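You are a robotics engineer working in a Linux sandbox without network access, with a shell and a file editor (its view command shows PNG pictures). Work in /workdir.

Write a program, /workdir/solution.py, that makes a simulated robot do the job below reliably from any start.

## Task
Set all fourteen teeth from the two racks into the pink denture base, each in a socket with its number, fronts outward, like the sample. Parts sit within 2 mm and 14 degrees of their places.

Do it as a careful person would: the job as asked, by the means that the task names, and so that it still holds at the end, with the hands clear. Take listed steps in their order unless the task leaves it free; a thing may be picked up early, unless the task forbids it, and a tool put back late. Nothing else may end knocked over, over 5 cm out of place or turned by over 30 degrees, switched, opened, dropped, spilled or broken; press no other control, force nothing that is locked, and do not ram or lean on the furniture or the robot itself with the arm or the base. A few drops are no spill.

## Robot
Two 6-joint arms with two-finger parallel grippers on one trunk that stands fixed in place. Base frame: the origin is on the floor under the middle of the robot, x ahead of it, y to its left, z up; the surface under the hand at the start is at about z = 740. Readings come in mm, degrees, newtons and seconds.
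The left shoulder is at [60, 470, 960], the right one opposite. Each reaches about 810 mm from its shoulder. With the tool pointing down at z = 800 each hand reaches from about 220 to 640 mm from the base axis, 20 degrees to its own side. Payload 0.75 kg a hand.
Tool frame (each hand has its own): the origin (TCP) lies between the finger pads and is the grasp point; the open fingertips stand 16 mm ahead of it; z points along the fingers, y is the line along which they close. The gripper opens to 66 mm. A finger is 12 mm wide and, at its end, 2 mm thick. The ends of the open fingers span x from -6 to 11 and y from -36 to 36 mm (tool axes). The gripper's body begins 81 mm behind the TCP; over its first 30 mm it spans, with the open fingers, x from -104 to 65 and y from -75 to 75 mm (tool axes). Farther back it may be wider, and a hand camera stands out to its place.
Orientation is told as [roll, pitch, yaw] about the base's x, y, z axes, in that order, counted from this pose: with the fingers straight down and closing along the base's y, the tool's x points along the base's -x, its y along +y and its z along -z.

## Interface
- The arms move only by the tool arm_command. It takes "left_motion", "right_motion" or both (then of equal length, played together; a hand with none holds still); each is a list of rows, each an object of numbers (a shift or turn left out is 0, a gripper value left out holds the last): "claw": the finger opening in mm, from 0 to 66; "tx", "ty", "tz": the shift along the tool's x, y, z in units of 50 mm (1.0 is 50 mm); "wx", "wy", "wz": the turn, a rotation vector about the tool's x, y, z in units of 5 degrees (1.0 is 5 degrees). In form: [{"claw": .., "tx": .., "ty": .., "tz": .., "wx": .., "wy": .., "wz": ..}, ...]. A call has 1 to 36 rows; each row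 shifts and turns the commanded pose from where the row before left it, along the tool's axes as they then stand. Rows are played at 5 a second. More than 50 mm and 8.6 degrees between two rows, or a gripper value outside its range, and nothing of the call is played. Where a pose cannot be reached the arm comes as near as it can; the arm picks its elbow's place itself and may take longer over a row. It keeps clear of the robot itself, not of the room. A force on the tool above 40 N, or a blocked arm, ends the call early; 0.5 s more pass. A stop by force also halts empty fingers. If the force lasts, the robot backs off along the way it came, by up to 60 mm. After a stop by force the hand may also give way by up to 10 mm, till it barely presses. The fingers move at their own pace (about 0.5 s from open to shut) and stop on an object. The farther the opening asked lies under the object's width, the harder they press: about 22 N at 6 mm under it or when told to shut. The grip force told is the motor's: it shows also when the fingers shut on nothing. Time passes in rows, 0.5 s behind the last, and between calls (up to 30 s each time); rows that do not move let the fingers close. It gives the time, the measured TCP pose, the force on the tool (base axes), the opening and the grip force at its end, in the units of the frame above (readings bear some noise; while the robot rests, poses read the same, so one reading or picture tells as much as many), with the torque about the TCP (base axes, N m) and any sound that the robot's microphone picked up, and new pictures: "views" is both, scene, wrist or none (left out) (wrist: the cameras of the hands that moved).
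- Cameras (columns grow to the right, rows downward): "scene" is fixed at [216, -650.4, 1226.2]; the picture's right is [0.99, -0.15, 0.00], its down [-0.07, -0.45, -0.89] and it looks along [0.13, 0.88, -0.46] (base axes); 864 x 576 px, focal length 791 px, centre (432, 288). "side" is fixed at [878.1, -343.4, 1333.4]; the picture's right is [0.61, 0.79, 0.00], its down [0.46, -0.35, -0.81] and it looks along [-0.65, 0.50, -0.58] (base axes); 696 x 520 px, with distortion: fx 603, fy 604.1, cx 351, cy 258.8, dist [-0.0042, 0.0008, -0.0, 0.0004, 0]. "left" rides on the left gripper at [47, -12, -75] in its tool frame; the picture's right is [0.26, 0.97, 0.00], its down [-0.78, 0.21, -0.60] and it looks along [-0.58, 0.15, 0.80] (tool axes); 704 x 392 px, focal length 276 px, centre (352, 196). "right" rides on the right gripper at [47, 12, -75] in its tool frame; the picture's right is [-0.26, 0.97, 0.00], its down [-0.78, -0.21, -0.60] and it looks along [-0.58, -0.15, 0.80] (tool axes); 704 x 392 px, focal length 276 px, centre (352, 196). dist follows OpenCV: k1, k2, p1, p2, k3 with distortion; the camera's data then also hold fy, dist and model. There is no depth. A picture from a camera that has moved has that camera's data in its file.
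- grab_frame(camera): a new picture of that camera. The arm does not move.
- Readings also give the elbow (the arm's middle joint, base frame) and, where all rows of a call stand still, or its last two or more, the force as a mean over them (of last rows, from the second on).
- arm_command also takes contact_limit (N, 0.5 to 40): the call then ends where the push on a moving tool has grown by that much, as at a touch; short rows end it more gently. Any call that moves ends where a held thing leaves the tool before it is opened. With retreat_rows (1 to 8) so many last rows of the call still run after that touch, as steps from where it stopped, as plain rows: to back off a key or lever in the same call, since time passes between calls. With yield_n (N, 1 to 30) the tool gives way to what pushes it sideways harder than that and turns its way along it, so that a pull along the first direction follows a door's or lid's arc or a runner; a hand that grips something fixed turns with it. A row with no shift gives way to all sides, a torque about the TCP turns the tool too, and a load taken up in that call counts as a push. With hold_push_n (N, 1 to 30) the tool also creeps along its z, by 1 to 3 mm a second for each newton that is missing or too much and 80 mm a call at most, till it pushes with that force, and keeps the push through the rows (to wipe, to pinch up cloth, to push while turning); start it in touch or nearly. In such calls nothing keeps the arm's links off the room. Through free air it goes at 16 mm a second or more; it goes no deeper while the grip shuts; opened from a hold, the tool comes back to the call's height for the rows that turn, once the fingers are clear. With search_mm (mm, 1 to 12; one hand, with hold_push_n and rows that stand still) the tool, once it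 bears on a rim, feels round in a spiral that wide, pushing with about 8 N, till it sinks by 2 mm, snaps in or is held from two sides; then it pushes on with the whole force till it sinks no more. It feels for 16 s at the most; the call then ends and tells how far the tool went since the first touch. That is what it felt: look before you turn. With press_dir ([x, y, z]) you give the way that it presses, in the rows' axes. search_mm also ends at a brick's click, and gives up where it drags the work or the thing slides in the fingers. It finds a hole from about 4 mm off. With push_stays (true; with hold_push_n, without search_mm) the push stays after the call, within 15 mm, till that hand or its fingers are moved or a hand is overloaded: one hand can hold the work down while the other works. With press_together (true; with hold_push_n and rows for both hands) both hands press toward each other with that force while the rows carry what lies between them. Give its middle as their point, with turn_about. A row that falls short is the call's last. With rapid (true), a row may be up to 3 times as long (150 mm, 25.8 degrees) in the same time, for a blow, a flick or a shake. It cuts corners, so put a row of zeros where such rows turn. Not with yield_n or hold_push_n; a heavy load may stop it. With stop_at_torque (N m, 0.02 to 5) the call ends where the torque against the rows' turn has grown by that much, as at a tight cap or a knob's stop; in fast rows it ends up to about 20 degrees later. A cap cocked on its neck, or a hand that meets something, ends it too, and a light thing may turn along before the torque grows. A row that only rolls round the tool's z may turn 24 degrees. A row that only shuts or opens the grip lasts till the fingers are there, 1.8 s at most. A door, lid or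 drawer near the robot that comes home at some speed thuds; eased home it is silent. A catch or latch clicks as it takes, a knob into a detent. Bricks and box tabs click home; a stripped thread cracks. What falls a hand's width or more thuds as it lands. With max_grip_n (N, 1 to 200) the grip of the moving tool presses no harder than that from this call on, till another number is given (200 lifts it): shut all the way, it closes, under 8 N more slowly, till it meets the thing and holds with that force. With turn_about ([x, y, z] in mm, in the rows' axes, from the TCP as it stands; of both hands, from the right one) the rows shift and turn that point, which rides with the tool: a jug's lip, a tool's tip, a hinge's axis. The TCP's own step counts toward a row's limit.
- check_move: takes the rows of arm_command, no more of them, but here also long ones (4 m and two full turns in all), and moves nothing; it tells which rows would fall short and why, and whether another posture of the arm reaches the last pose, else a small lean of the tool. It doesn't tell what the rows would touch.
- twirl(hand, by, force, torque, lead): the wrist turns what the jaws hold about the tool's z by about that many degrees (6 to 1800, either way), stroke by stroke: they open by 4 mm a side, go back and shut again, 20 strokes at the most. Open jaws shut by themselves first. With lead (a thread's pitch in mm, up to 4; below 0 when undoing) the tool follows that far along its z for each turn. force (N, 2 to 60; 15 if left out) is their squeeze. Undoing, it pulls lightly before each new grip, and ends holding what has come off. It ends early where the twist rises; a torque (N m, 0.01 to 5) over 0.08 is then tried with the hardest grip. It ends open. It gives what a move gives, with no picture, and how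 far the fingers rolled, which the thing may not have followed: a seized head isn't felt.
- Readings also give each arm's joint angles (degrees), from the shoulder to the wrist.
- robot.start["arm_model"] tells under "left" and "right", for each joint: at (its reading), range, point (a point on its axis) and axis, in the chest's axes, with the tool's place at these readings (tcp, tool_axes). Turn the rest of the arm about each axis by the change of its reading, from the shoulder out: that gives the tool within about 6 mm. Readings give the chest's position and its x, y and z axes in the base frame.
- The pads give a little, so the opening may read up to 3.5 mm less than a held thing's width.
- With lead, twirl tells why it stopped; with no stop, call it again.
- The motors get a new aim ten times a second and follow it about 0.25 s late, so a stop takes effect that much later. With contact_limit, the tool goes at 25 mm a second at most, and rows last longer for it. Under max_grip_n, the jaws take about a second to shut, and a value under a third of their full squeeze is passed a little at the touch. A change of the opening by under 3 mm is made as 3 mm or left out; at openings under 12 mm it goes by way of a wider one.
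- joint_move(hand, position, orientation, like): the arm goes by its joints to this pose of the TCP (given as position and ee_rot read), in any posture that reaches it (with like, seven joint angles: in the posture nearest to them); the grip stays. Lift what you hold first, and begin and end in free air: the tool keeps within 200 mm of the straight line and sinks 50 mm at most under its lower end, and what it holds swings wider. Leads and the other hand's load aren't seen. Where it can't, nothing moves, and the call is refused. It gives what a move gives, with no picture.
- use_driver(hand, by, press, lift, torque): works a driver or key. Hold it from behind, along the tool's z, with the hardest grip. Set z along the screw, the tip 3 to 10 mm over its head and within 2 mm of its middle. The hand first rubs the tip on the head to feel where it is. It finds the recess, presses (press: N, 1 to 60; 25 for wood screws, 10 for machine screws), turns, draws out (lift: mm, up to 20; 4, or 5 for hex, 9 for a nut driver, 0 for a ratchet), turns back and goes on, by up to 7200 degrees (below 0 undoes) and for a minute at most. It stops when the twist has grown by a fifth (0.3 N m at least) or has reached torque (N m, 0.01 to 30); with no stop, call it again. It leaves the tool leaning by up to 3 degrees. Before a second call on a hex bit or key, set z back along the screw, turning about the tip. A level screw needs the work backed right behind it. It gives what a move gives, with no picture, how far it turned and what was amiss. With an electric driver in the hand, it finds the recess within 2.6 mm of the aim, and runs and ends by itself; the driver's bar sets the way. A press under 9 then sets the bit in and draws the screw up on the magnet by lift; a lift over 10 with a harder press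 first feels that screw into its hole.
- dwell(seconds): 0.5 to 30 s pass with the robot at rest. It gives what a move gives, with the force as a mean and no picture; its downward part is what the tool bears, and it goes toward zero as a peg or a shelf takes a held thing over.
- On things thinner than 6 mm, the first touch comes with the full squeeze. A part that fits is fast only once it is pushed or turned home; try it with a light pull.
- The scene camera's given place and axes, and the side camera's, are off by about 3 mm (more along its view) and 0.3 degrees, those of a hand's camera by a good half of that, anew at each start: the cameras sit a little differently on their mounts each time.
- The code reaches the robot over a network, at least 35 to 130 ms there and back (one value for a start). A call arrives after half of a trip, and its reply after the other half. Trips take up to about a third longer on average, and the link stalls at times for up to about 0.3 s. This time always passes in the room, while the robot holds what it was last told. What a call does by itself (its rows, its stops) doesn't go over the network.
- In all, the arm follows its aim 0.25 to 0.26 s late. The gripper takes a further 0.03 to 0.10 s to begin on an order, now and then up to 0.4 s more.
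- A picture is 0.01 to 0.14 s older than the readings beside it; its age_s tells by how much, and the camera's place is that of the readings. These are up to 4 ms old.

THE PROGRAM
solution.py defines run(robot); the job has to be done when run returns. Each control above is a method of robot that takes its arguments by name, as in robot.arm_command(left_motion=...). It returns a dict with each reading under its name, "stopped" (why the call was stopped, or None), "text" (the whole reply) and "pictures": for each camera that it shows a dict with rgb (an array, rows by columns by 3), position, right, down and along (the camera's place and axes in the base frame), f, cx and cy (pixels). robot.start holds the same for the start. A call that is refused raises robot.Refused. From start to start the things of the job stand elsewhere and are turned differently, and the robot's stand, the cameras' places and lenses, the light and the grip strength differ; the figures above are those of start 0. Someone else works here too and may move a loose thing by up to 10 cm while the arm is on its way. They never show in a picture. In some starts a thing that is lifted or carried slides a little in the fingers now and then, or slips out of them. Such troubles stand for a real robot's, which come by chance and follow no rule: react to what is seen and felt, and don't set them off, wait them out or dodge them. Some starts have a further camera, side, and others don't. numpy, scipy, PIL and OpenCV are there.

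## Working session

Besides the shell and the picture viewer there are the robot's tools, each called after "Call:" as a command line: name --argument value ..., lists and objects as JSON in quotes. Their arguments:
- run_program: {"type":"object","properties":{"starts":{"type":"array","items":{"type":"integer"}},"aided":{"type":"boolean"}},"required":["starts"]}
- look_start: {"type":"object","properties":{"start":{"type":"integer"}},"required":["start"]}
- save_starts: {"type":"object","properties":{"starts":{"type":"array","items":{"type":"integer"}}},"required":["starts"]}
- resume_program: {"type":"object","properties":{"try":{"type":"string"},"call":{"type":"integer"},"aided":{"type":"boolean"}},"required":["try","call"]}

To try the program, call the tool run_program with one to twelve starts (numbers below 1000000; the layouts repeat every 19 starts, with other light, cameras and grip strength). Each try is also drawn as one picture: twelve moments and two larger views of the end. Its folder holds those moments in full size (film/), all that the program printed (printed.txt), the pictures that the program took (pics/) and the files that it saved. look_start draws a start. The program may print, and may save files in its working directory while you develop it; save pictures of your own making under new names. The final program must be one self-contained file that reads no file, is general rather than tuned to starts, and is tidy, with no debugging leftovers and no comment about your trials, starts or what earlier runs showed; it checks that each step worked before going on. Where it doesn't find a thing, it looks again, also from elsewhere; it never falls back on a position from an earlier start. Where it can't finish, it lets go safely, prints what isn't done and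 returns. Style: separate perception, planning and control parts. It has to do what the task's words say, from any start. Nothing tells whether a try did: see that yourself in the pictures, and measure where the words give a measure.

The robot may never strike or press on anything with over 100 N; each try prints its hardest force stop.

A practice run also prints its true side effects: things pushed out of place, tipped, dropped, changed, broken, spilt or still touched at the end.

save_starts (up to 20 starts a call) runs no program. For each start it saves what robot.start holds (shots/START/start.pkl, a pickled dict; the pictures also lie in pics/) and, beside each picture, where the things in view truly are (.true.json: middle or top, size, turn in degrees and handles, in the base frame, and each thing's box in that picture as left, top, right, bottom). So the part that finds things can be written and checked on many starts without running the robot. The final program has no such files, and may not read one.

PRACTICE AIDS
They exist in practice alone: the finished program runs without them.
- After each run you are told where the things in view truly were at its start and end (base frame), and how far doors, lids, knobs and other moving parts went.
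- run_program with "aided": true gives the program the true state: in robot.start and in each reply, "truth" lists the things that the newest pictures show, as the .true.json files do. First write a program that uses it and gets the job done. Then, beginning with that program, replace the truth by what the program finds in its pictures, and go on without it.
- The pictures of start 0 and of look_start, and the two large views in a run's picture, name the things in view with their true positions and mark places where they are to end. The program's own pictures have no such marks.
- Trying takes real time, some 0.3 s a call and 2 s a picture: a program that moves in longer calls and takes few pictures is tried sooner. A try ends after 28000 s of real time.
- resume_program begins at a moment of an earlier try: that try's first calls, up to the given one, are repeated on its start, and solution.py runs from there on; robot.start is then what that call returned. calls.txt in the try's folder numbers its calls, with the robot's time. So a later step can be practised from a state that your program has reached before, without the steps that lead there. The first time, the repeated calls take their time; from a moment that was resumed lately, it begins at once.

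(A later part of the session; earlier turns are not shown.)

```bash
cd /workdir; cat src/a_head.py src/m_arm.py
```

```text
"""Set fourteen teeth into the numbered sockets of the pink denture base.

Each arm first calibrates its joints and hand camera against its own fingers, the base and
the teeth.  Every tooth is then recognised by fitting shape models to close views, taken by
the crown, measured again in the fingers, lowered into its socket and checked there.

Units are millimetres and degrees.  A pose is a 4 x 4 matrix; most helpers also take stacks of them.
"""
from collections import Counter
from contextlib import suppress
from copy import copy
from dataclasses import dataclass, field, replace
from functools import cached_property, partial
from itertools import islice

import cv2
import numpy as np
from scipy import ndimage
from scipy.optimize import least_squares, linear_sum_assignment
from scipy.spatial.transform import Rotation

# ======================================================================================
# Geometry
# ======================================================================================

UP = np.array([0.0, 0.0, 1.0])


def pose(rotation=np.eye(3), position=(0, 0, 0)):
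    count = np.broadcast_shapes(np.shape(rotation)[:-2], np.shape(position)[:-1])
    result = np.zeros(count + (4, 4))
    result[..., :3, :3], result[..., :3, 3], result[..., 3, 3] = rotation, position, 1
    return result


def shift(x, y, z):
    return pose(position=(x, y, z))


def turn(axis, degrees):
    """The pose of a turn about 'x', 'y' or 'z'."""
    angle = np.radians(degrees)
    a, b = {'x': (1, 2), 'y': (2, 0), 'z': (0, 1)}[axis]
    result = np.tile(np.eye(4), np.shape(angle) + (1, 1))
    result[..., a, a] = result[..., b, b] = np.cos(angle)
    result[..., b, a] = np.sin(angle)
    result[..., a, b] = -np.sin(angle)
    return result


def motion(step):
    """The pose of a shift step[:3] with the rotation vector step[3:]."""
    return pose(cv2.Rodrigues(np.radians(np.asarray(step[3:], float)))[0], step[:3])


def step_of(change):
    """The inverse of motion()."""
    return np.r_[change[:3, 3], Rotation.from_matrix(change[:3, :3]).as_rotvec(degrees=True)]


def inverse(frame):
    return pose(frame[..., :3, :3].swapaxes(-1, -2), -(frame[..., None, :3, 3] @ frame[..., :3, :3])[..., 0, :])


def carry(frame, points):
    """Points given in a frame, seen from outside it."""
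    origin = frame[..., :3, 3] if np.ndim(points) == 1 else frame[..., None, :3, 3]
    return np.asarray(points) @ frame[..., :3, :3].swapaxes(-1, -2) + origin


def standing(x, y, z, yaw):
    return shift(x, y, z) @ turn('z', yaw)


def heading(vector):
    return np.degrees(np.arctan2(vector[..., 1], vector[..., 0]))


def yaw_of(frame):
    return heading(frame[..., :2, 0] + frame[..., 1::-1, 1] * [1, -1])


def tilt_of(frame):
    return np.degrees(np.arccos(np.clip(frame[..., 2, 2], -1, 1)))


def wrap(degrees):
    return (degrees + 180) % 360 - 180


def length(vectors):
    return np.linalg.norm(vectors, axis=-1)


def unit(vectors):
    return vectors / np.maximum(length(vectors), 1e-9)[..., None]


def gap(a, b):
    """The level distance between two points."""
    return length(np.asarray(a)[..., :2] - np.asarray(b)[..., :2])


FINGERS_DOWN = turn('y', 180)


class Chain:
    """One arm's links.  Joints: azimuth, shoulder, elbow, forearm roll, wrist pitch, spin."""

    AXES = 'zyyzyz'
    LOWEST = np.array([-120, -70, 20, -100, 16, -169])      # a little inside the joints' stops
    HIGHEST = np.array([120, 78, 150, 100, 120, 169])

    def __init__(self, model, chest):
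        points = np.array(model['point'])
        shoulder, elbow, wrist = points[1], points[3], points[5]
        self.shoulder = shoulder + chest
        self.upper, self.fore = length(elbow - shoulder), length(wrist - elbow)
        self.hand = length(np.array(model['tcp']) - wrist)

    def frames(self, joints):
        """The frames behind the six joints, then the tool's; joints may be an array of rows."""
        frame, frames = shift(*self.shoulder), []
        for index, link in enumerate((0, self.upper, self.fore, 0, 0, self.hand)):
            frames.append(frame @ turn(self.AXES[index], joints[..., index]))
            frame = frames[-1] @ shift(0, 0, link)
        return frames + [frame]

    def tool(self, joints):
        return self.frames(joints)[-1]

    def jacobian(self, joints, point):
        """How far a point of the tool moves for each degree of each joint: (..., joint, xyz)."""
        *frames, tool = self.frames(joints)
        place = tool[..., :3, :3] @ point + tool[..., :3, 3]
        swings = [np.cross(frame[..., :3, 'xyz'.index(axis)], place - frame[..., :3, 3])
                  for frame, axis in zip(frames, self.AXES)]
        return np.radians(np.stack(swings, axis=-2))

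    def levers(self, joints):
        """The lever of the gripper's weight about each joint."""
        return -np.degrees(self.jacobian(joints, np.array([0.0, 0.0, -100.0]))[..., 2])

    def solve(self, tool):
        """The joints for a tool pose; beyond reach, those of the stretched arm."""
        wrist = tool[..., :3, 3] - self.hand * tool[..., :3, 2] - self.shoulder
        cosine = (length(wrist) ** 2 - self.upper ** 2 - self.fore ** 2) / (2 * self.upper * self.fore)
        elbow = np.arccos(np.clip(cosine, -1, 1))
        shoulder = (np.arctan2(length(wrist[..., :2]), wrist[..., 2])
                    - np.arctan2(self.fore * np.sin(elbow), self.upper + self.fore * np.cos(elbow)))
        azimuth, shoulder, elbow = heading(wrist), np.degrees(shoulder), np.degrees(elbow)
        rest = turn('y', -shoulder - elbow) @ turn('z', -azimuth) @ tool
        return np.stack([azimuth, shoulder, elbow, heading(rest[..., :, 2]), tilt_of(rest),
                         heading(rest[..., 2, :2] * [-1, 1])], -1)

    def allows(self, joints):
        return np.all((joints > self.LOWEST) & (joints < self.HIGHEST), axis=-1)


# ======================================================================================
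# Control: one arm
# ======================================================================================

TRAVEL_Z = RIM_Z + 34       # the gripper crosses the table no lower than this


class Trouble(Exception):
    """A step did not work."""


class Arm:
    """Moves one arm to true poses in spite of the sag and friction of its joints.

    Friction holds a joint still until its aim is a dead band away.  So a joint that is to
    move is aimed that much beyond its goal, and every move ends with all aims set back to
    the middles of their bands, where nothing creeps.
    """

    SAG = np.array([0, 0.0030, 0.0015, 0, 0, 0])        # degrees for each millimetre of lever
    BAND = np.array([0.15, 1.33, 0.38, 0.14, 0.20, 0.16])
    BIAS = np.array([0, -0.1, -0.05, 0, 0.03, 0])
    LEEWAY = np.array([0.06, 0.22, 0.15, 0.1, 0.12, 0.1])       # by how much bands and biases may be relearnt

    def __init__(self, robot, hand):
        self.robot, self.hand = robot, hand
        self.chain = Chain(robot.start['arm_model'][hand], np.array(robot.start['chest position']))
        self.parked = np.array([np.copysign(10, -self.chain.shoulder[1]), 0, 108, 0, 72, 0])
        self.band, self.bias = self.BAND, self.BIAS
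        self.claw = WIDE_OPEN       # the opening last asked for
        self.read(robot.start)
        self.aim = self.measured
        self.calibration = Calibration(self.chain, inverse(self.measured) @ camera_pose(robot.start['pictures'][hand]))

    @property
    def tool(self):
        return self.calibration.tool(self.joints)

    def read(self, reply):
        rotation = Rotation.from_euler('xyz', reply[f'{self.hand}_ee_rot'], degrees=True).as_matrix()
        self.measured = pose(rotation, reply[f'{self.hand}_position']) @ FINGERS_DOWN
        self.joints = self.chain.solve(self.measured)
        self.opening, self.force = reply[f'{self.hand}_width'], reply[f'{self.hand}_force']
        self.reply = reply

    def view(self):
        """The view of the hand's camera from where it stands."""
        picture = (self.reply.get('pictures') or {}).get(self.hand)
        if picture is None:
            picture = self.robot.grab_frame(camera=self.hand)['pictures'][self.hand]
        return View(picture, self.calibration, self.joints, self.opening)

    def jump(self, joints):
        """Go by the robot's own joint move, which also makes its aim known exactly."""
        aim = self.chain.tool(joints)
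        angles = Rotation.from_matrix((aim @ inverse(FINGERS_DOWN))[:3, :3]).as_euler('xyz', degrees=True)
        self.read(self.robot.joint_move(hand=self.hand, position=aim[:3, 3].tolist(), orientation=angles.tolist()))
        self.aim = aim

    def play(self, aims, opening=None, look=False, **options):
        """Send a row for each set of joint aims; an opening goes with the first."""
        most_mm, most_degrees = (140, 24) if options.get('rapid') else (48, 8.2)
        rows = []
        for aim in self.chain.tool(np.array(aims)):
            step = step_of(inverse(self.aim) @ aim)
            count = int(max(length(step[:3]) / most_mm, length(step[3:]) / most_degrees)) + 1
            for index in range(count):
                travel = step[:3] @ motion(step * index / count)[:3, :3]
                values = np.r_[travel / 50, step[3:] / 5] / count
                rows.append(dict(zip(('tx', 'ty', 'tz', 'wx', 'wy', 'wz'), values.tolist())))
            self.aim = aim
        if opening is not None:
            rows[0]['claw'] = self.claw = min(float(opening), WIDE_OPEN)
        while rows:
            part, rows = rows[:36], rows[36:]
            views = 'wrist' if look and not rows else 'none'
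            self.read(self.robot.arm_command(**{f'{self.hand}_motion': part}, views=views, **options))
            if self.reply['stopped']:
                self.aim = self.measured
                raise Trouble(f"the {self.hand} arm stopped: {self.reply['stopped']}")

    def resting_aim(self, joints):
        return joints - self.SAG * self.chain.levers(joints) - self.bias

    def learn(self, goal, way):
        """Correct the bands and biases by how the joints, going some way, have missed a goal."""
        miss = np.clip(self.joints - goal, -0.4, 0.4)
        self.bias = self.BIAS + np.clip(self.bias - self.BIAS + np.where(way, 0.12, 0.3) * miss, -self.LEEWAY, self.LEEWAY)
        self.band = self.BAND + np.clip(self.band - self.BAND - 0.08 * way * miss, -self.LEEWAY, self.LEEWAY)

    def follow(self, path, **options):
        """Pass through a list of joint angles and come to rest at the last."""
        aims, previous, way = [], self.joints, np.zeros(6)
        for joints in path:
            way = np.where(np.abs(joints - previous) > 0.02, np.sign(joints - previous), way)
            aims.append(self.resting_aim(joints) + way * self.band)
            previous = joints
        self.play(aims + [aims[-1], self.resting_aim(path[-1])], **options)
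        if not options.get('rapid'):
            self.learn(path[-1], way)

    def travel(self, goal, **options):
        """Swing to some joint angles, over all that is on the table."""
        distance = length(self.chain.tool(goal)[:3, 3] - self.measured[:3, 3])
        count = int(max(distance / 45, np.abs(goal - self.joints).max() / 16)) + 3
        share = (1 - np.cos(np.linspace(0, np.pi, count + 1)[1:, None])) / 2
        path = self.joints + share * (goal - self.joints)
        outline = np.vstack([finger_points(max(self.opening, options.get('opening', 0))), BODY_POINTS])
        for joints in path[:-1]:
            heights = carry(self.calibration.tool(joints), outline)[:, 2]
            joints[1] += max(TRAVEL_Z - heights.min(), 0) / self.chain.jacobian(joints, outline[heights.argmin()])[1, 2]
        self.follow(path, rapid=True, **options)

    def look_from(self, joints, opening=WIDE_OPEN):
        """The view from some joint angles; the fingers open unless they hold a tooth."""
        self.travel(joints, look=True, **({'opening': opening} if self.claw else {}))
        return self.view()

    def park(self):
        """Fold away on the arm's own side."""
        if np.abs(self.joints - self.parked).max() > 8:
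            self.travel(self.parked)
            self.jump(self.parked)

    def glide(self, goal, pace=10.0, **options):
        """Take the tool straight to a true pose, pace millimetres to the row."""
        start = self.tool
        step = step_of(inverse(start) @ goal)
        count = int(max(length(step[:3]) / pace, length(step[3:]) / 6)) + 1
        path = self.calibration.solve(start @ np.array([motion(step * index / count) for index in range(1, count + 1)]))
        self.follow(np.clip(path, Chain.LOWEST - [4, 4, 12, 4, 8, 4], Chain.HIGHEST + [4, 1.5, 4, 4, 4, 4]), **options)

    def rise(self, height, pace=10.0, **options):
        self.glide(shift(0, 0, height) @ self.tool, pace, **options)

    def nudge(self, change):
        """Turn some joints a little while friction holds the others."""
        goal, way = self.joints + change, np.sign(change)
        rest = self.resting_aim(goal)
        self.play([rest + way * self.band] * 2 + [rest])
        self.learn(goal, way)

    def slope(self, point):
        """The way a point of the tool goes for each millimetre that the shoulder alone lifts it."""
        swing = self.chain.jacobian(self.joints, point)[1]
        return swing / swing[2]

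    def sink(self, point, level, press=5.0, further=0.0):
        """Lower a point of the tool to a level by the shoulder alone, which keeps it on a known line.

        It stops short where it bears on something, with its aim press millimetres further down.
        Meeting nothing, it feels its way further down by small steps.
        """
        shoulder, rate = np.eye(6)[1], -self.chain.jacobian(self.joints, point)[1, 2]
        aim, asked = self.resting_aim(self.joints) + shoulder * self.band, carry(self.tool, point)[2]
        for most in (np.inf, 3, 3, 3, 3, 3):
            height, bears = carry(self.tool, point)[2], self.force[2] > 5.2
            note('  sink', '%.1f %.1f F%.1f' % (height - level, asked - level, self.force[2]))  #DEV
            if height < level - further + 0.7 or height - asked > (press if bears else press + 3):
                break
            step = np.clip(height - level, 1.2, most)
            aim, asked = aim + shoulder * step / rate, asked - step
            self.play([aim] * 2)

    def settle(self, point, target, level, height, along=UP, tries=12):
        """Bring a point of the tool within height of a target, and within level of a line through it.

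        Returns by how much it is left off that line.
        """
        for remaining in range(tries, -1, -1):
            error = target - carry(self.tool, point)
            beside = (error - along * error[2])[:2]
            if not remaining or (length(beside) <= level and abs(error[2]) <= height):
                return length(beside)
            swings = self.chain.jacobian(self.joints, point)
            flat = (swings - along * swings[:, 2:])[:, :2]
            second = max((4, 3, 2), key=lambda joint: abs(np.linalg.det(unit(flat[[0, joint]]))) + (0.25 * joint - 1))
            if abs(error[2]) > 0.8 * height:
                used, angles = [0, 1, second], np.linalg.solve(swings[[0, 1, second]].T, error)
            else:
                used, angles = [0, second], np.linalg.solve(flat[[0, second]].T, beside)
            change = np.zeros(6)
            change[used] = np.clip(angles * (np.abs(angles) * length(swings[used]) > 0.6 * level), -3, 3)
            self.nudge(change)

    def rest(self, opening=None):
        """Stop pressing on anything; with an opening, move the fingers alone."""
        self.play([self.resting_aim(self.joints)] * 2, opening)

    def grip(self):
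        self.rest(0)

    def release(self, by):
        self.rest(self.opening + by)
```

```bash
cd /workdir; cat src/p_job.py
```

```text
# ======================================================================================
# Control: looking for the teeth and checking the base
# ======================================================================================

class Scout:
    """Uses the arms' cameras to keep what is known about the bench up to date."""

    def __init__(self, robot):
        self.arms = [Arm(robot, hand) for hand in ('left', 'right')]
        self.arm = self.arms[0]     # the arm at work; the other is parked
        self.bench = None
        self.decoys = []            # ivory spots that proved not to be teeth
        self.clue = None            # the place where a tooth has just gone missing
        self.searches = 0           # in a row, without finding a tooth
        self.base_lost = False

    def use(self, arm):
        if arm is not self.arm:
            self.arm.park()
        self.arm = arm

    def use_nearest(self, place):
        """Take the arm nearest to a place, unless the one at work holds a tooth or is nearly as near."""
        if self.arm.claw:
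            self.use(min(self.arms, key=lambda arm: gap(arm.chain.shoulder, place) - 25 * (arm is self.arm)))

    # ---- The loose teeth

    def close_views(self, place, least):
        """Look at a place from one side after another, yielding the ivory spot there and the views that show it."""
        sightings, known = [], 1
        for joints in islice(viewpoints(self.arm, place, Ground(self.bench), 40), 9):
            view = self.arm.look_from(joints, 40)
            sightings.append((view, ivory_spots(view)))
            if len(sightings) >= 3 + 2 * len(spots_near(sightings, place, 14)):
                return
            spot, views = locate_spot(sightings, place)
            if len(views) > known and (len(views) >= least or len(sightings) >= least + 2):
                known = len(views)
                yield spot, views

    def examine(self, place, least=3, handicap=1.15):
        """Look closely at a place; a tooth recognised there joins the loose ones and is returned with its views."""
        bench, tooth, views = self.bench, None, []
        self.use_nearest(place)
        self.decoys.append(place)
        for spot, views in self.close_views(place, least):
            match, unexplained = recognise(views, spot, bench.handicaps(handicap), bench.surroundings(spot))
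            tooth = match if unexplained < 0.4 else None
            note('examined', match.shape.kind, match.middle, 'yaw %.0f tilt %.0f' % (yaw_of(match.frame), tilt_of(match.frame)), len(views), 'u %.2f lead %.2f' % (unexplained, match.lead), 'dz %.1f' % (spot[2] - SPOT_Z), true_of(match.middle))  #DEV
            if unexplained > 0.5 or (unexplained < 0.3 and match.lead > 1.25) or len(views) >= 6:
                break
        keep('examine', views=views, place=place, tooth=tooth)  #DEV
        if not views: note('nothing at', place)  #DEV
        for view in views:
            view.forget()
        if tooth:
            self.decoys.pop()
            self.searches = 0
            bench.add(tooth)
        return tooth, views

    def examine_spots(self, sightings, least):
        """Examine the promising ivory spots of some views till no tooth is missing; the teeth found, with their views."""
        bench, found = self.bench, []
        places = bench.promising_spots(sightings, least)
        while places := [place for place in places if bench.missing_kinds() and all(
                gap(place, other) > 11 for other in self.decoys + [tooth.middle for tooth in bench.loose])]:
            distances = [gap(place, self.arm.tool[:3, 3]) for place in places[:len(bench.missing_kinds())]]
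            found.append(self.examine(places.pop(int(np.argmin(distances)))))
        return [(tooth, views) for tooth, views in found if tooth]

    def review(self):
        """Where more teeth of a kind are known than there can be, look at them all again; the least sure gives way."""
        bench = self.bench
        for kind in bench.surplus_kinds():
            for tooth in bench.on_table(kind):
                bench.loose.remove(tooth)
                self.examine(tooth.middle, 5, 1.0)
        for kind in bench.surplus_kinds():
            for tooth in sorted(bench.on_table(kind), key=lambda tooth: (not tooth.lies, tooth.lead))[:1]:
                bench.loose.remove(tooth)
                self.examine(tooth.middle, 5, 1.5)

    def take_stock(self):
        """Calibrate, map the table and recognise the teeth, which then serve to calibrate more finely."""
        for arm in self.arms:
            arm.jump(arm.parked)
        evidence, sightings = look_round(self.arms)
        bench = self.bench = Bench(evidence.base, *map_table([view for view, _ in sightings]))
        bench.places = [bench.base[:3, 3], *evidence.marks[bench.bareness()[map_cells(evidence.marks)] > 8]]
        note('base', evidence.base[:3, 3], yaw_of(evidence.base), len(bench.places))  #DEV
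        found = [(tooth, views) for tooth, views in self.examine_spots(sightings, 0.1) if tilt_of(tooth.frame) < 10]
        for tooth, views in found:
            evidence.add_mark(tooth.middle, (TABLE_Z + tooth.shape.height / 2, 0.1), views,
                              [view.project(tooth.middle) + offset for view, offset in zip(views, tooth.offsets)])
        evidence.calibrate()
        bench.base = evidence.base
        for (tooth, _), mark in zip(found[::-1], evidence.marks[::-1]):
            tooth.expected = shift(*mark - tooth.middle) @ tooth.expected
        self.clue = bench.base[:3, 3]
        note('base', evidence.base[:3, 3], yaw_of(evidence.base), 'missing', bench.missing_kinds())  #DEV
        keep('bench', racks=bench.racks, things=bench.things, base=evidence.base)  #DEV

    def search(self):
        """Look for the teeth that are not accounted for: near the last clue, on the base, and all over the table."""
        bench, clue, self.clue = self.bench, self.clue, None
        note('search', clue, bench.missing_kinds())  #DEV
        self.decoys = self.decoys * (self.searches == 0)
        self.searches += 1
        twist, least = (0, 100, -100)[self.searches % 3], 0.5 - 0.4 * self.searches
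        if clue is not None:
            self.use_nearest(clue)
            self.examine_spots([(view, ivory_spots(view)) for view in look_over(self.arm, clue)], least)
        if bench.missing_kinds():
            self.sort_out(list(islice(self.base_views(), 5)))
        for arm in sorted(self.arms, key=lambda arm: arm is not self.arm):
            if bench.missing_kinds():
                self.use(arm)
                self.examine_spots([(view, ivory_spots(view)) for view in survey(arm, twist)], least)
        self.review()

    def confirm(self, tooth):
        """Correct a loose tooth's pose by how the hand now sees it."""
        view, bench = self.arm.view(), self.bench
        match, unexplained = look_again(view, tooth, bench.surroundings(tooth.middle))
        note('confirm', 'u %.2f' % unexplained, match.change)  #DEV
        keep('confirm', views=[view], tooth=match)  #DEV
        if unexplained > (0.6 if bench.on_base(tooth.middle) else 0.38):
            bench.loose.remove(tooth)
            raise Trouble(f'the {tooth.shape.kind} is no longer where it was')
        tooth.expected, tooth.change = match.frame, np.zeros(6)

    # ---- The base

    def sight(self, view, others=(), focus=(0, 0)):
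        """The base's pose in a view that should show it."""
        base = track_base(view, self.bench.base, self.bench.filled, others, focus)
        if base is None:
            self.base_lost = True
            raise Trouble('the base is no longer where it was')
        self.bench.base = levelled(base)
        return base

    def refind_base(self):
        """Look for the base round its last place, then all over the table."""
        bench, place = self.bench, self.bench.base[:3, 3]
        self.use_nearest(place)
        for look in (partial(look_over, place=place), survey):
            base = base_among(look(self.arm), place, bench.filled)
            if base is not None:
                bench.base, self.base_lost = levelled(base), False
                note('base again', bench.base[:3, 3], yaw_of(bench.base))  #DEV
                return
        raise Trouble('the base was not found again')

    def base_views(self):
        """Views of the base, in its own frame, from one side after another."""
        self.use_nearest(self.bench.base[:3, 3])
        for joints in viewpoints(self.arm, self.bench.base[:3, 3], Ground(self.bench), WIDE_OPEN, 125, 0.36):
            view = self.arm.look_from(joints)
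            yield view.from_frame(self.sight(view))

    def inspect(self):
        """Look at the base till all on it is seen to be in order, or else sort out what is not."""
        bench, views = self.bench, []
        for view in islice(self.base_views(), 6):
            views.append(view)
            if len(views) >= (4 if bench.complete else 2) and not (
                    doubtful_seats(views, bench.filled, bench.unchecked) or find_strays(views, bench.filled)):
                break
        else:
            self.sort_out(views)
            self.clue = bench.base[:3, 3]
        keep('inspect', views=views, bases=[view.tool @ view.calibration.mount @ inverse(view.camera) for view in views], filled=[socket.name for socket in bench.filled])  #DEV
        note('inspected', true_of(carry(bench.base @ bench.filled[-1].seat, (0, 0, 8))) if bench.filled else '')  #DEV
        bench.unchecked = {}

    def sort_out(self, views):
        """Find out from some views, in the base's frame, which teeth on it are not seated and how they lie."""
        bench = self.bench
        bench.loose = [tooth for tooth in bench.loose if not bench.on_base(tooth.middle)]
        suspects = doubtful_seats(views, bench.filled, dict.fromkeys(bench.unchecked, 0))
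        if not suspects and not bench.missing_kinds():
            strays = find_strays(views, bench.filled)
            suspects = [socket for socket in bench.filled if any(gap(place, socket.frame[:3, 3]) < 8 for place in strays)]
        for socket, share in [(socket, crown_share(views, socket, bench.filled)) for socket in suspects]:
            note('SUSPECT', socket.name, share)  #DEV
            bench.filled.remove(socket)
            if share > 0.45 and not self.recognise_on_base(views, carry(socket.seat, CROWN)) and share > 0.6:
                bench.filled.append(socket)
        for on_plate in (False, True):
            for place in find_strays(views, bench.filled, on_plate):
                known = any(length(carry(bench.base, place) - tooth.middle) < 8 for tooth in bench.loose)
                if not known and (bench.missing_kinds() or not on_plate):
                    self.recognise_on_base(views, place)

    def recognise_on_base(self, views, place):
        """Note the tooth that some views show at a place, both in the base's frame; whether there is one."""
        bench, place = self.bench, carry(self.bench.base, place)
        views = [view.from_frame(inverse(bench.base)) for view in views]
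        tooth, unexplained = recognise(views, place, bench.handicaps(1.5), bench.surroundings(place))
        note('STRAY', tooth.shape.kind, tooth.middle, 'yaw %.0f tilt %.0f' % (yaw_of(tooth.frame), tilt_of(tooth.frame)), 'u %.2f lead %.2f' % (unexplained, tooth.lead), true_of(tooth.middle))  #DEV
        if unexplained < 0.5:
            bench.add(tooth)
        return unexplained < 0.5


# ======================================================================================
# Control: the job
# ======================================================================================

class Job(Scout):
    """Sets the teeth one by one, checking each step and recovering from what goes wrong."""

    MOST_STEPS = 200
    MOST_SEARCHES = 3       # in a row, without finding a tooth
    MOST_TROUBLES = 8       # in a row

    def __init__(self, robot):
        super().__init__(robot)
        self.planner = None
        self.carrying = None        # the move of the tooth in the hand, with its hold as measured

    # ---- Taking a tooth

    def surround(self, tooth, hold):
        """Bring the open fingers down round a tooth: beside a lying one, till they touch what it lies on."""
        arm, goal = self.arm, carry(tooth.frame @ hold.tool, GRIP_POINT)
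        above = 5 * tooth.lies * arm.slope(GRIP_POINT)
        arm.glide(shift(*above) @ tooth.frame @ hold.tool, 5)
        if tooth.lies:
            beside = arm.settle(GRIP_POINT, goal + above, 0.6, 1.5, arm.slope(GRIP_POINT))
            arm.sink(GRIP_POINT, goal[2] - 0.5, 3)
        else:
            beside = arm.settle(GRIP_POINT, goal, 0.6, 0.7)
        note('settled', carry(arm.tool, GRIP_POINT) - goal)  #DEV
        if beside > 1.6 or abs(carry(arm.tool, GRIP_POINT) - goal)[2] > (3.6 if tooth.lies else 1.6):
            raise Trouble(f'the fingers could not be brought round the {tooth.shape.kind}')

    def take(self, move):
        """Pick a loose tooth up."""
        arm, tooth, hold = move.arm, move.tooth, move.hold
        note('-----', tooth.shape.kind, tooth.middle, 'for', move.socket.name, arm.hand, 'lean %.0f skew %.0f' % (hold.lean, hold.skew), 'rolling' * bool(hold.rolling), 'w %.1f' % hold.width)  #DEV
        self.use(arm)
        self.bench.failures.append(tooth.frame @ hold.tool)
        arm.travel(arm.calibration.solve(shift(0, 0, 45) @ tooth.frame @ hold.tool), opening=hold.approach)
        arm.glide(shift(0, 0, 16) @ tooth.frame @ hold.tool, 12, look=True)
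        self.confirm(tooth)
        self.surround(tooth, hold)
        self.confirm(tooth)
        tool = inverse(tooth.frame) @ arm.tool
        self.bench.loose.remove(tooth)
        arm.grip()
        hold = gripped(tooth.shape, tool, arm.opening)
        note('gripped', arm.opening, '%.1f %.1f' % (hold.width - PAD_GIVE, move.hold.width - PAD_GIVE))  #DEV
        if abs(arm.opening + PAD_GIVE - hold.width) > 2.2:
            raise Trouble(f'the fingers did not close properly on the {tooth.shape.kind}')
        self.carrying = replace(move, hold=hold)
        self.bench.failures.pop()
        arm.rise(30, look=True)
        self.measure(arm.view())

    def measure(self, view):
        """Update the hold of the tooth in the hand."""
        hold = self.carrying.hold
        if view.opening < EMPTY:
            raise Trouble(f'the {hold.shape.kind} has left the fingers')
        spread = (0.7, 0.3, 0.25, 2, 2, 4) if hold.blind else (0.8, 0.35, 0.25, 8, 10, 6)
        match, unexplained = fit_in_hand(view, hold.shape, inverse(hold.tool), spread)
        note('in hand', 'u %.2f' % unexplained, match.change, 'tip', match.frame[:3, 3] - match.expected[:3, 3], 'w', view.opening, 'tilt %.0f' % tilt_of(view.tool @ match.frame), true_of(carry(view.tool @ match.frame, (0, 0, hold.shape.height / 2)), True))  #DEV
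        keep('hand', views=[view], tooth=match)  #DEV
        if unexplained < 0.4:
            self.carrying.hold = Hold(hold.shape, inverse(match.frame), view.opening + PAD_GIVE)

    # ---- Putting it down

    def lay_down(self, frame):
        """Lower the tooth in the hand till it touches the table, and let go; where it then is."""
        arm, hold = self.arm, self.carrying.hold
        note('put down', frame[:3, 3], 'yaw %.0f tilt %.0f' % (yaw_of(frame), tilt_of(frame)))  #DEV
        surface = carry(frame, hold.shape.surface)
        foot = carry(inverse(frame @ hold.tool), surface[surface[:, 2].argmin()])
        arm.travel(arm.calibration.solve(shift(0, 0, 45) @ frame @ hold.tool))
        arm.glide(shift(0, 0, 5) @ frame @ hold.tool, 12)
        arm.sink(foot, surface[:, 2].min() - 0.5, press=1, further=2.5)
        arm.rest()
        place = carry(arm.tool @ inverse(hold.tool), (0, 0, 10))
        note('down', carry(arm.tool, foot), 'tilt %.1f' % tilt_of(arm.tool @ inverse(hold.tool)))  #DEV
        self.carrying = None
        arm.release(10)
        arm.rise(40)
        return place

    def put_down(self, frame):
        """Put the tooth in the hand on the table, and see how it has come to rest."""
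        place = self.lay_down(frame)
        tooth, _ = self.examine(place)
        self.clue = None if tooth else place

    # ---- Setting it in

    def line_up(self, mouth):
        """Measure tooth and base, and bring the one over a mouth of the other; the base's pose, or None."""
        arm, bench, socket = self.arm, self.bench, self.carrying.socket
        joints = base_lookout(arm, arm.calibration.solve(bench.base @ mouth @ self.carrying.hold.tool)[5], bench)
        if joints is None:
            return None
        view = arm.look_from(joints)
        self.measure(view)
        base, hold = self.sight(view), self.carrying.hold
        note('free', '%.2f' % crown_share([view.from_frame(base)], socket, bench.filled))  #DEV
        if crown_share([view.from_frame(base)], socket, bench.filled) > 0.6:
            bench.unchecked[socket] = 0
            return None
        if strain([arm], shift(0, 0, 15) @ base @ mouth @ hold.tool)[0] == np.inf:
            return None
        arm.travel(arm.calibration.solve(shift(0, 0, 24) @ base @ mouth @ hold.tool))
        arm.glide(shift(0, 0, 14) @ base @ mouth @ hold.tool, look=True)
        view = arm.view()
        base = self.sight(view, [(hold.shape, inverse(base) @ arm.tool @ inverse(hold.tool))], socket.frame[:3, 3])
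        keep('hover', views=[view], base=base, held=inverse(hold.tool), socket=socket.name)  #DEV
        return base

    def enter(self, base, mouth):
        """Lower the tooth in the hand into a mouth, feeling round if it lands on the rim; whether it is in."""
        arm, hold, misses = self.arm, self.carrying.hold, []
        tip, centre = inverse(hold.tool)[:3, 3], (base @ mouth)[:3, 3]
        shut, parted = room_to_sink(hold, mouth, self.bench.filled)
        arm.settle(tip, centre + 14 * UP, 0.9, 3)
        opening = arm.opening
        while len(misses) < 4 and abs(arm.opening - opening) < 1:
            above = next_aim(misses) + 4.5 * arm.slope(tip) - 0.4 * (arm.slope(tip) - UP)
            arm.glide(shift(*above) @ base @ mouth @ hold.tool, 4)
            arm.settle(tip, centre + above, 0.35, 2.3, arm.slope(tip))
            start = carry(arm.tool, tip) - centre  #DEV
            arm.sink(tip, centre[2] - np.clip(shut + 0.5, 3, 6))
            offset = carry(arm.tool, tip) - centre
            note('sunk', start, '->', offset, 'room %.1f %.1f' % (shut, parted), arm.opening)  #DEV
            if -offset[2] > np.clip(shut - 1, 2.2, 3.4):
                arm.settle(tip, centre - min(-offset[2], max(parted - 0.5, 2.8)) * UP, 1.3, 1.0, tries=3)
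                note('letting go', carry(arm.tool, tip) - centre)  #DEV
                keep('deep', views=[arm.view()], base=base, held=inverse(hold.tool), socket=self.carrying.socket.name)  #DEV
                return True
            misses.append(offset)
        arm.rise(25)
        return False

    def set_in(self, mouth):
        """Try to set the tooth in the hand into a mouth of its socket."""
        move = self.carrying
        base = self.line_up(mouth)
        move.patience -= 1 if base is None else 2
        if base is not None:
            self.bench.unchecked[move.socket] = 0
            if self.enter(base, mouth):
                self.carrying = None
                self.bench.fill(move.socket)
                self.arm.release(RELEASE)
                self.arm.rise(26, 7)

    def deliver(self):
        """Bring the tooth in the hand to its socket, or else to a place where it can be taken better."""
        mouth, rest = self.planner.destination(self.carrying)
        if mouth is None:
            self.put_down(rest)
        else:
            self.set_in(mouth)

    # ---- The whole

    def withdraw(self):
        """Bring the arms back into free air.  Fingers that are not known to carry a tooth open first."""
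        arm = self.arm
        self.clue = carry(arm.tool, FINGERTIP)
        if arm.opening < EMPTY:
            self.carrying = None
        with suppress(Trouble, arm.robot.Refused):
            arm.rest(0 if self.carrying else arm.claw or arm.opening + 8)
        for arm in self.arms:
            with suppress(Trouble, arm.robot.Refused):
                if carry(arm.tool, FINGERTIP)[2] < TRAVEL_Z + 20:
                    arm.rise(40)
            with suppress(Trouble, arm.robot.Refused):
                arm.park()

    def step(self):
        """Do the next thing; False when there is nothing more to do."""
        bench = self.bench
        if self.planner is None:
            self.take_stock()
            self.planner = Planner(self.arms, self.bench)
            self.review()
        elif self.base_lost:
            self.refind_base()
        elif self.carrying:
            self.deliver()
        elif bench.unchecked:
            self.inspect()
        elif bench.complete:
            return False
        elif self.clue is not None and bench.missing_kinds():
            self.search()
        elif bench.loose and (move := self.planner.next_move()):
            self.clue = None
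            self.take(move)
        elif self.searches < self.MOST_SEARCHES:
            bench.loose = []
            self.search()
        else:
            return False
        return True

    def work(self):
        troubles = 0
        for _ in range(self.MOST_STEPS):
            try:
                if troubles >= self.MOST_TROUBLES or not self.step():
                    break
                troubles = 0
            except (Trouble, self.arm.robot.Refused) as trouble:
                note('TROUBLE', trouble)  #DEV
                print(f'Recovering: {trouble}.')
                troubles += 1
                self.withdraw()

    def finish(self):
        """Leave the hands empty and clear, and tell what is not done."""
        if self.carrying:
            with suppress(Trouble, self.arm.robot.Refused):
                self.lay_down(self.carrying.tooth.frame)
        self.withdraw()
        done = [socket for socket in self.bench.filled if socket not in self.bench.unchecked] if self.bench else []
        rest = ', '.join(socket.name for socket in SOCKETS if socket not in done)
        print(f'Not done: no tooth is seen to be set in socket {rest}.' if rest else 'All fourteen teeth are set.')


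def run(robot):
    job = Job(robot)
    job.work()
    job.finish()
```

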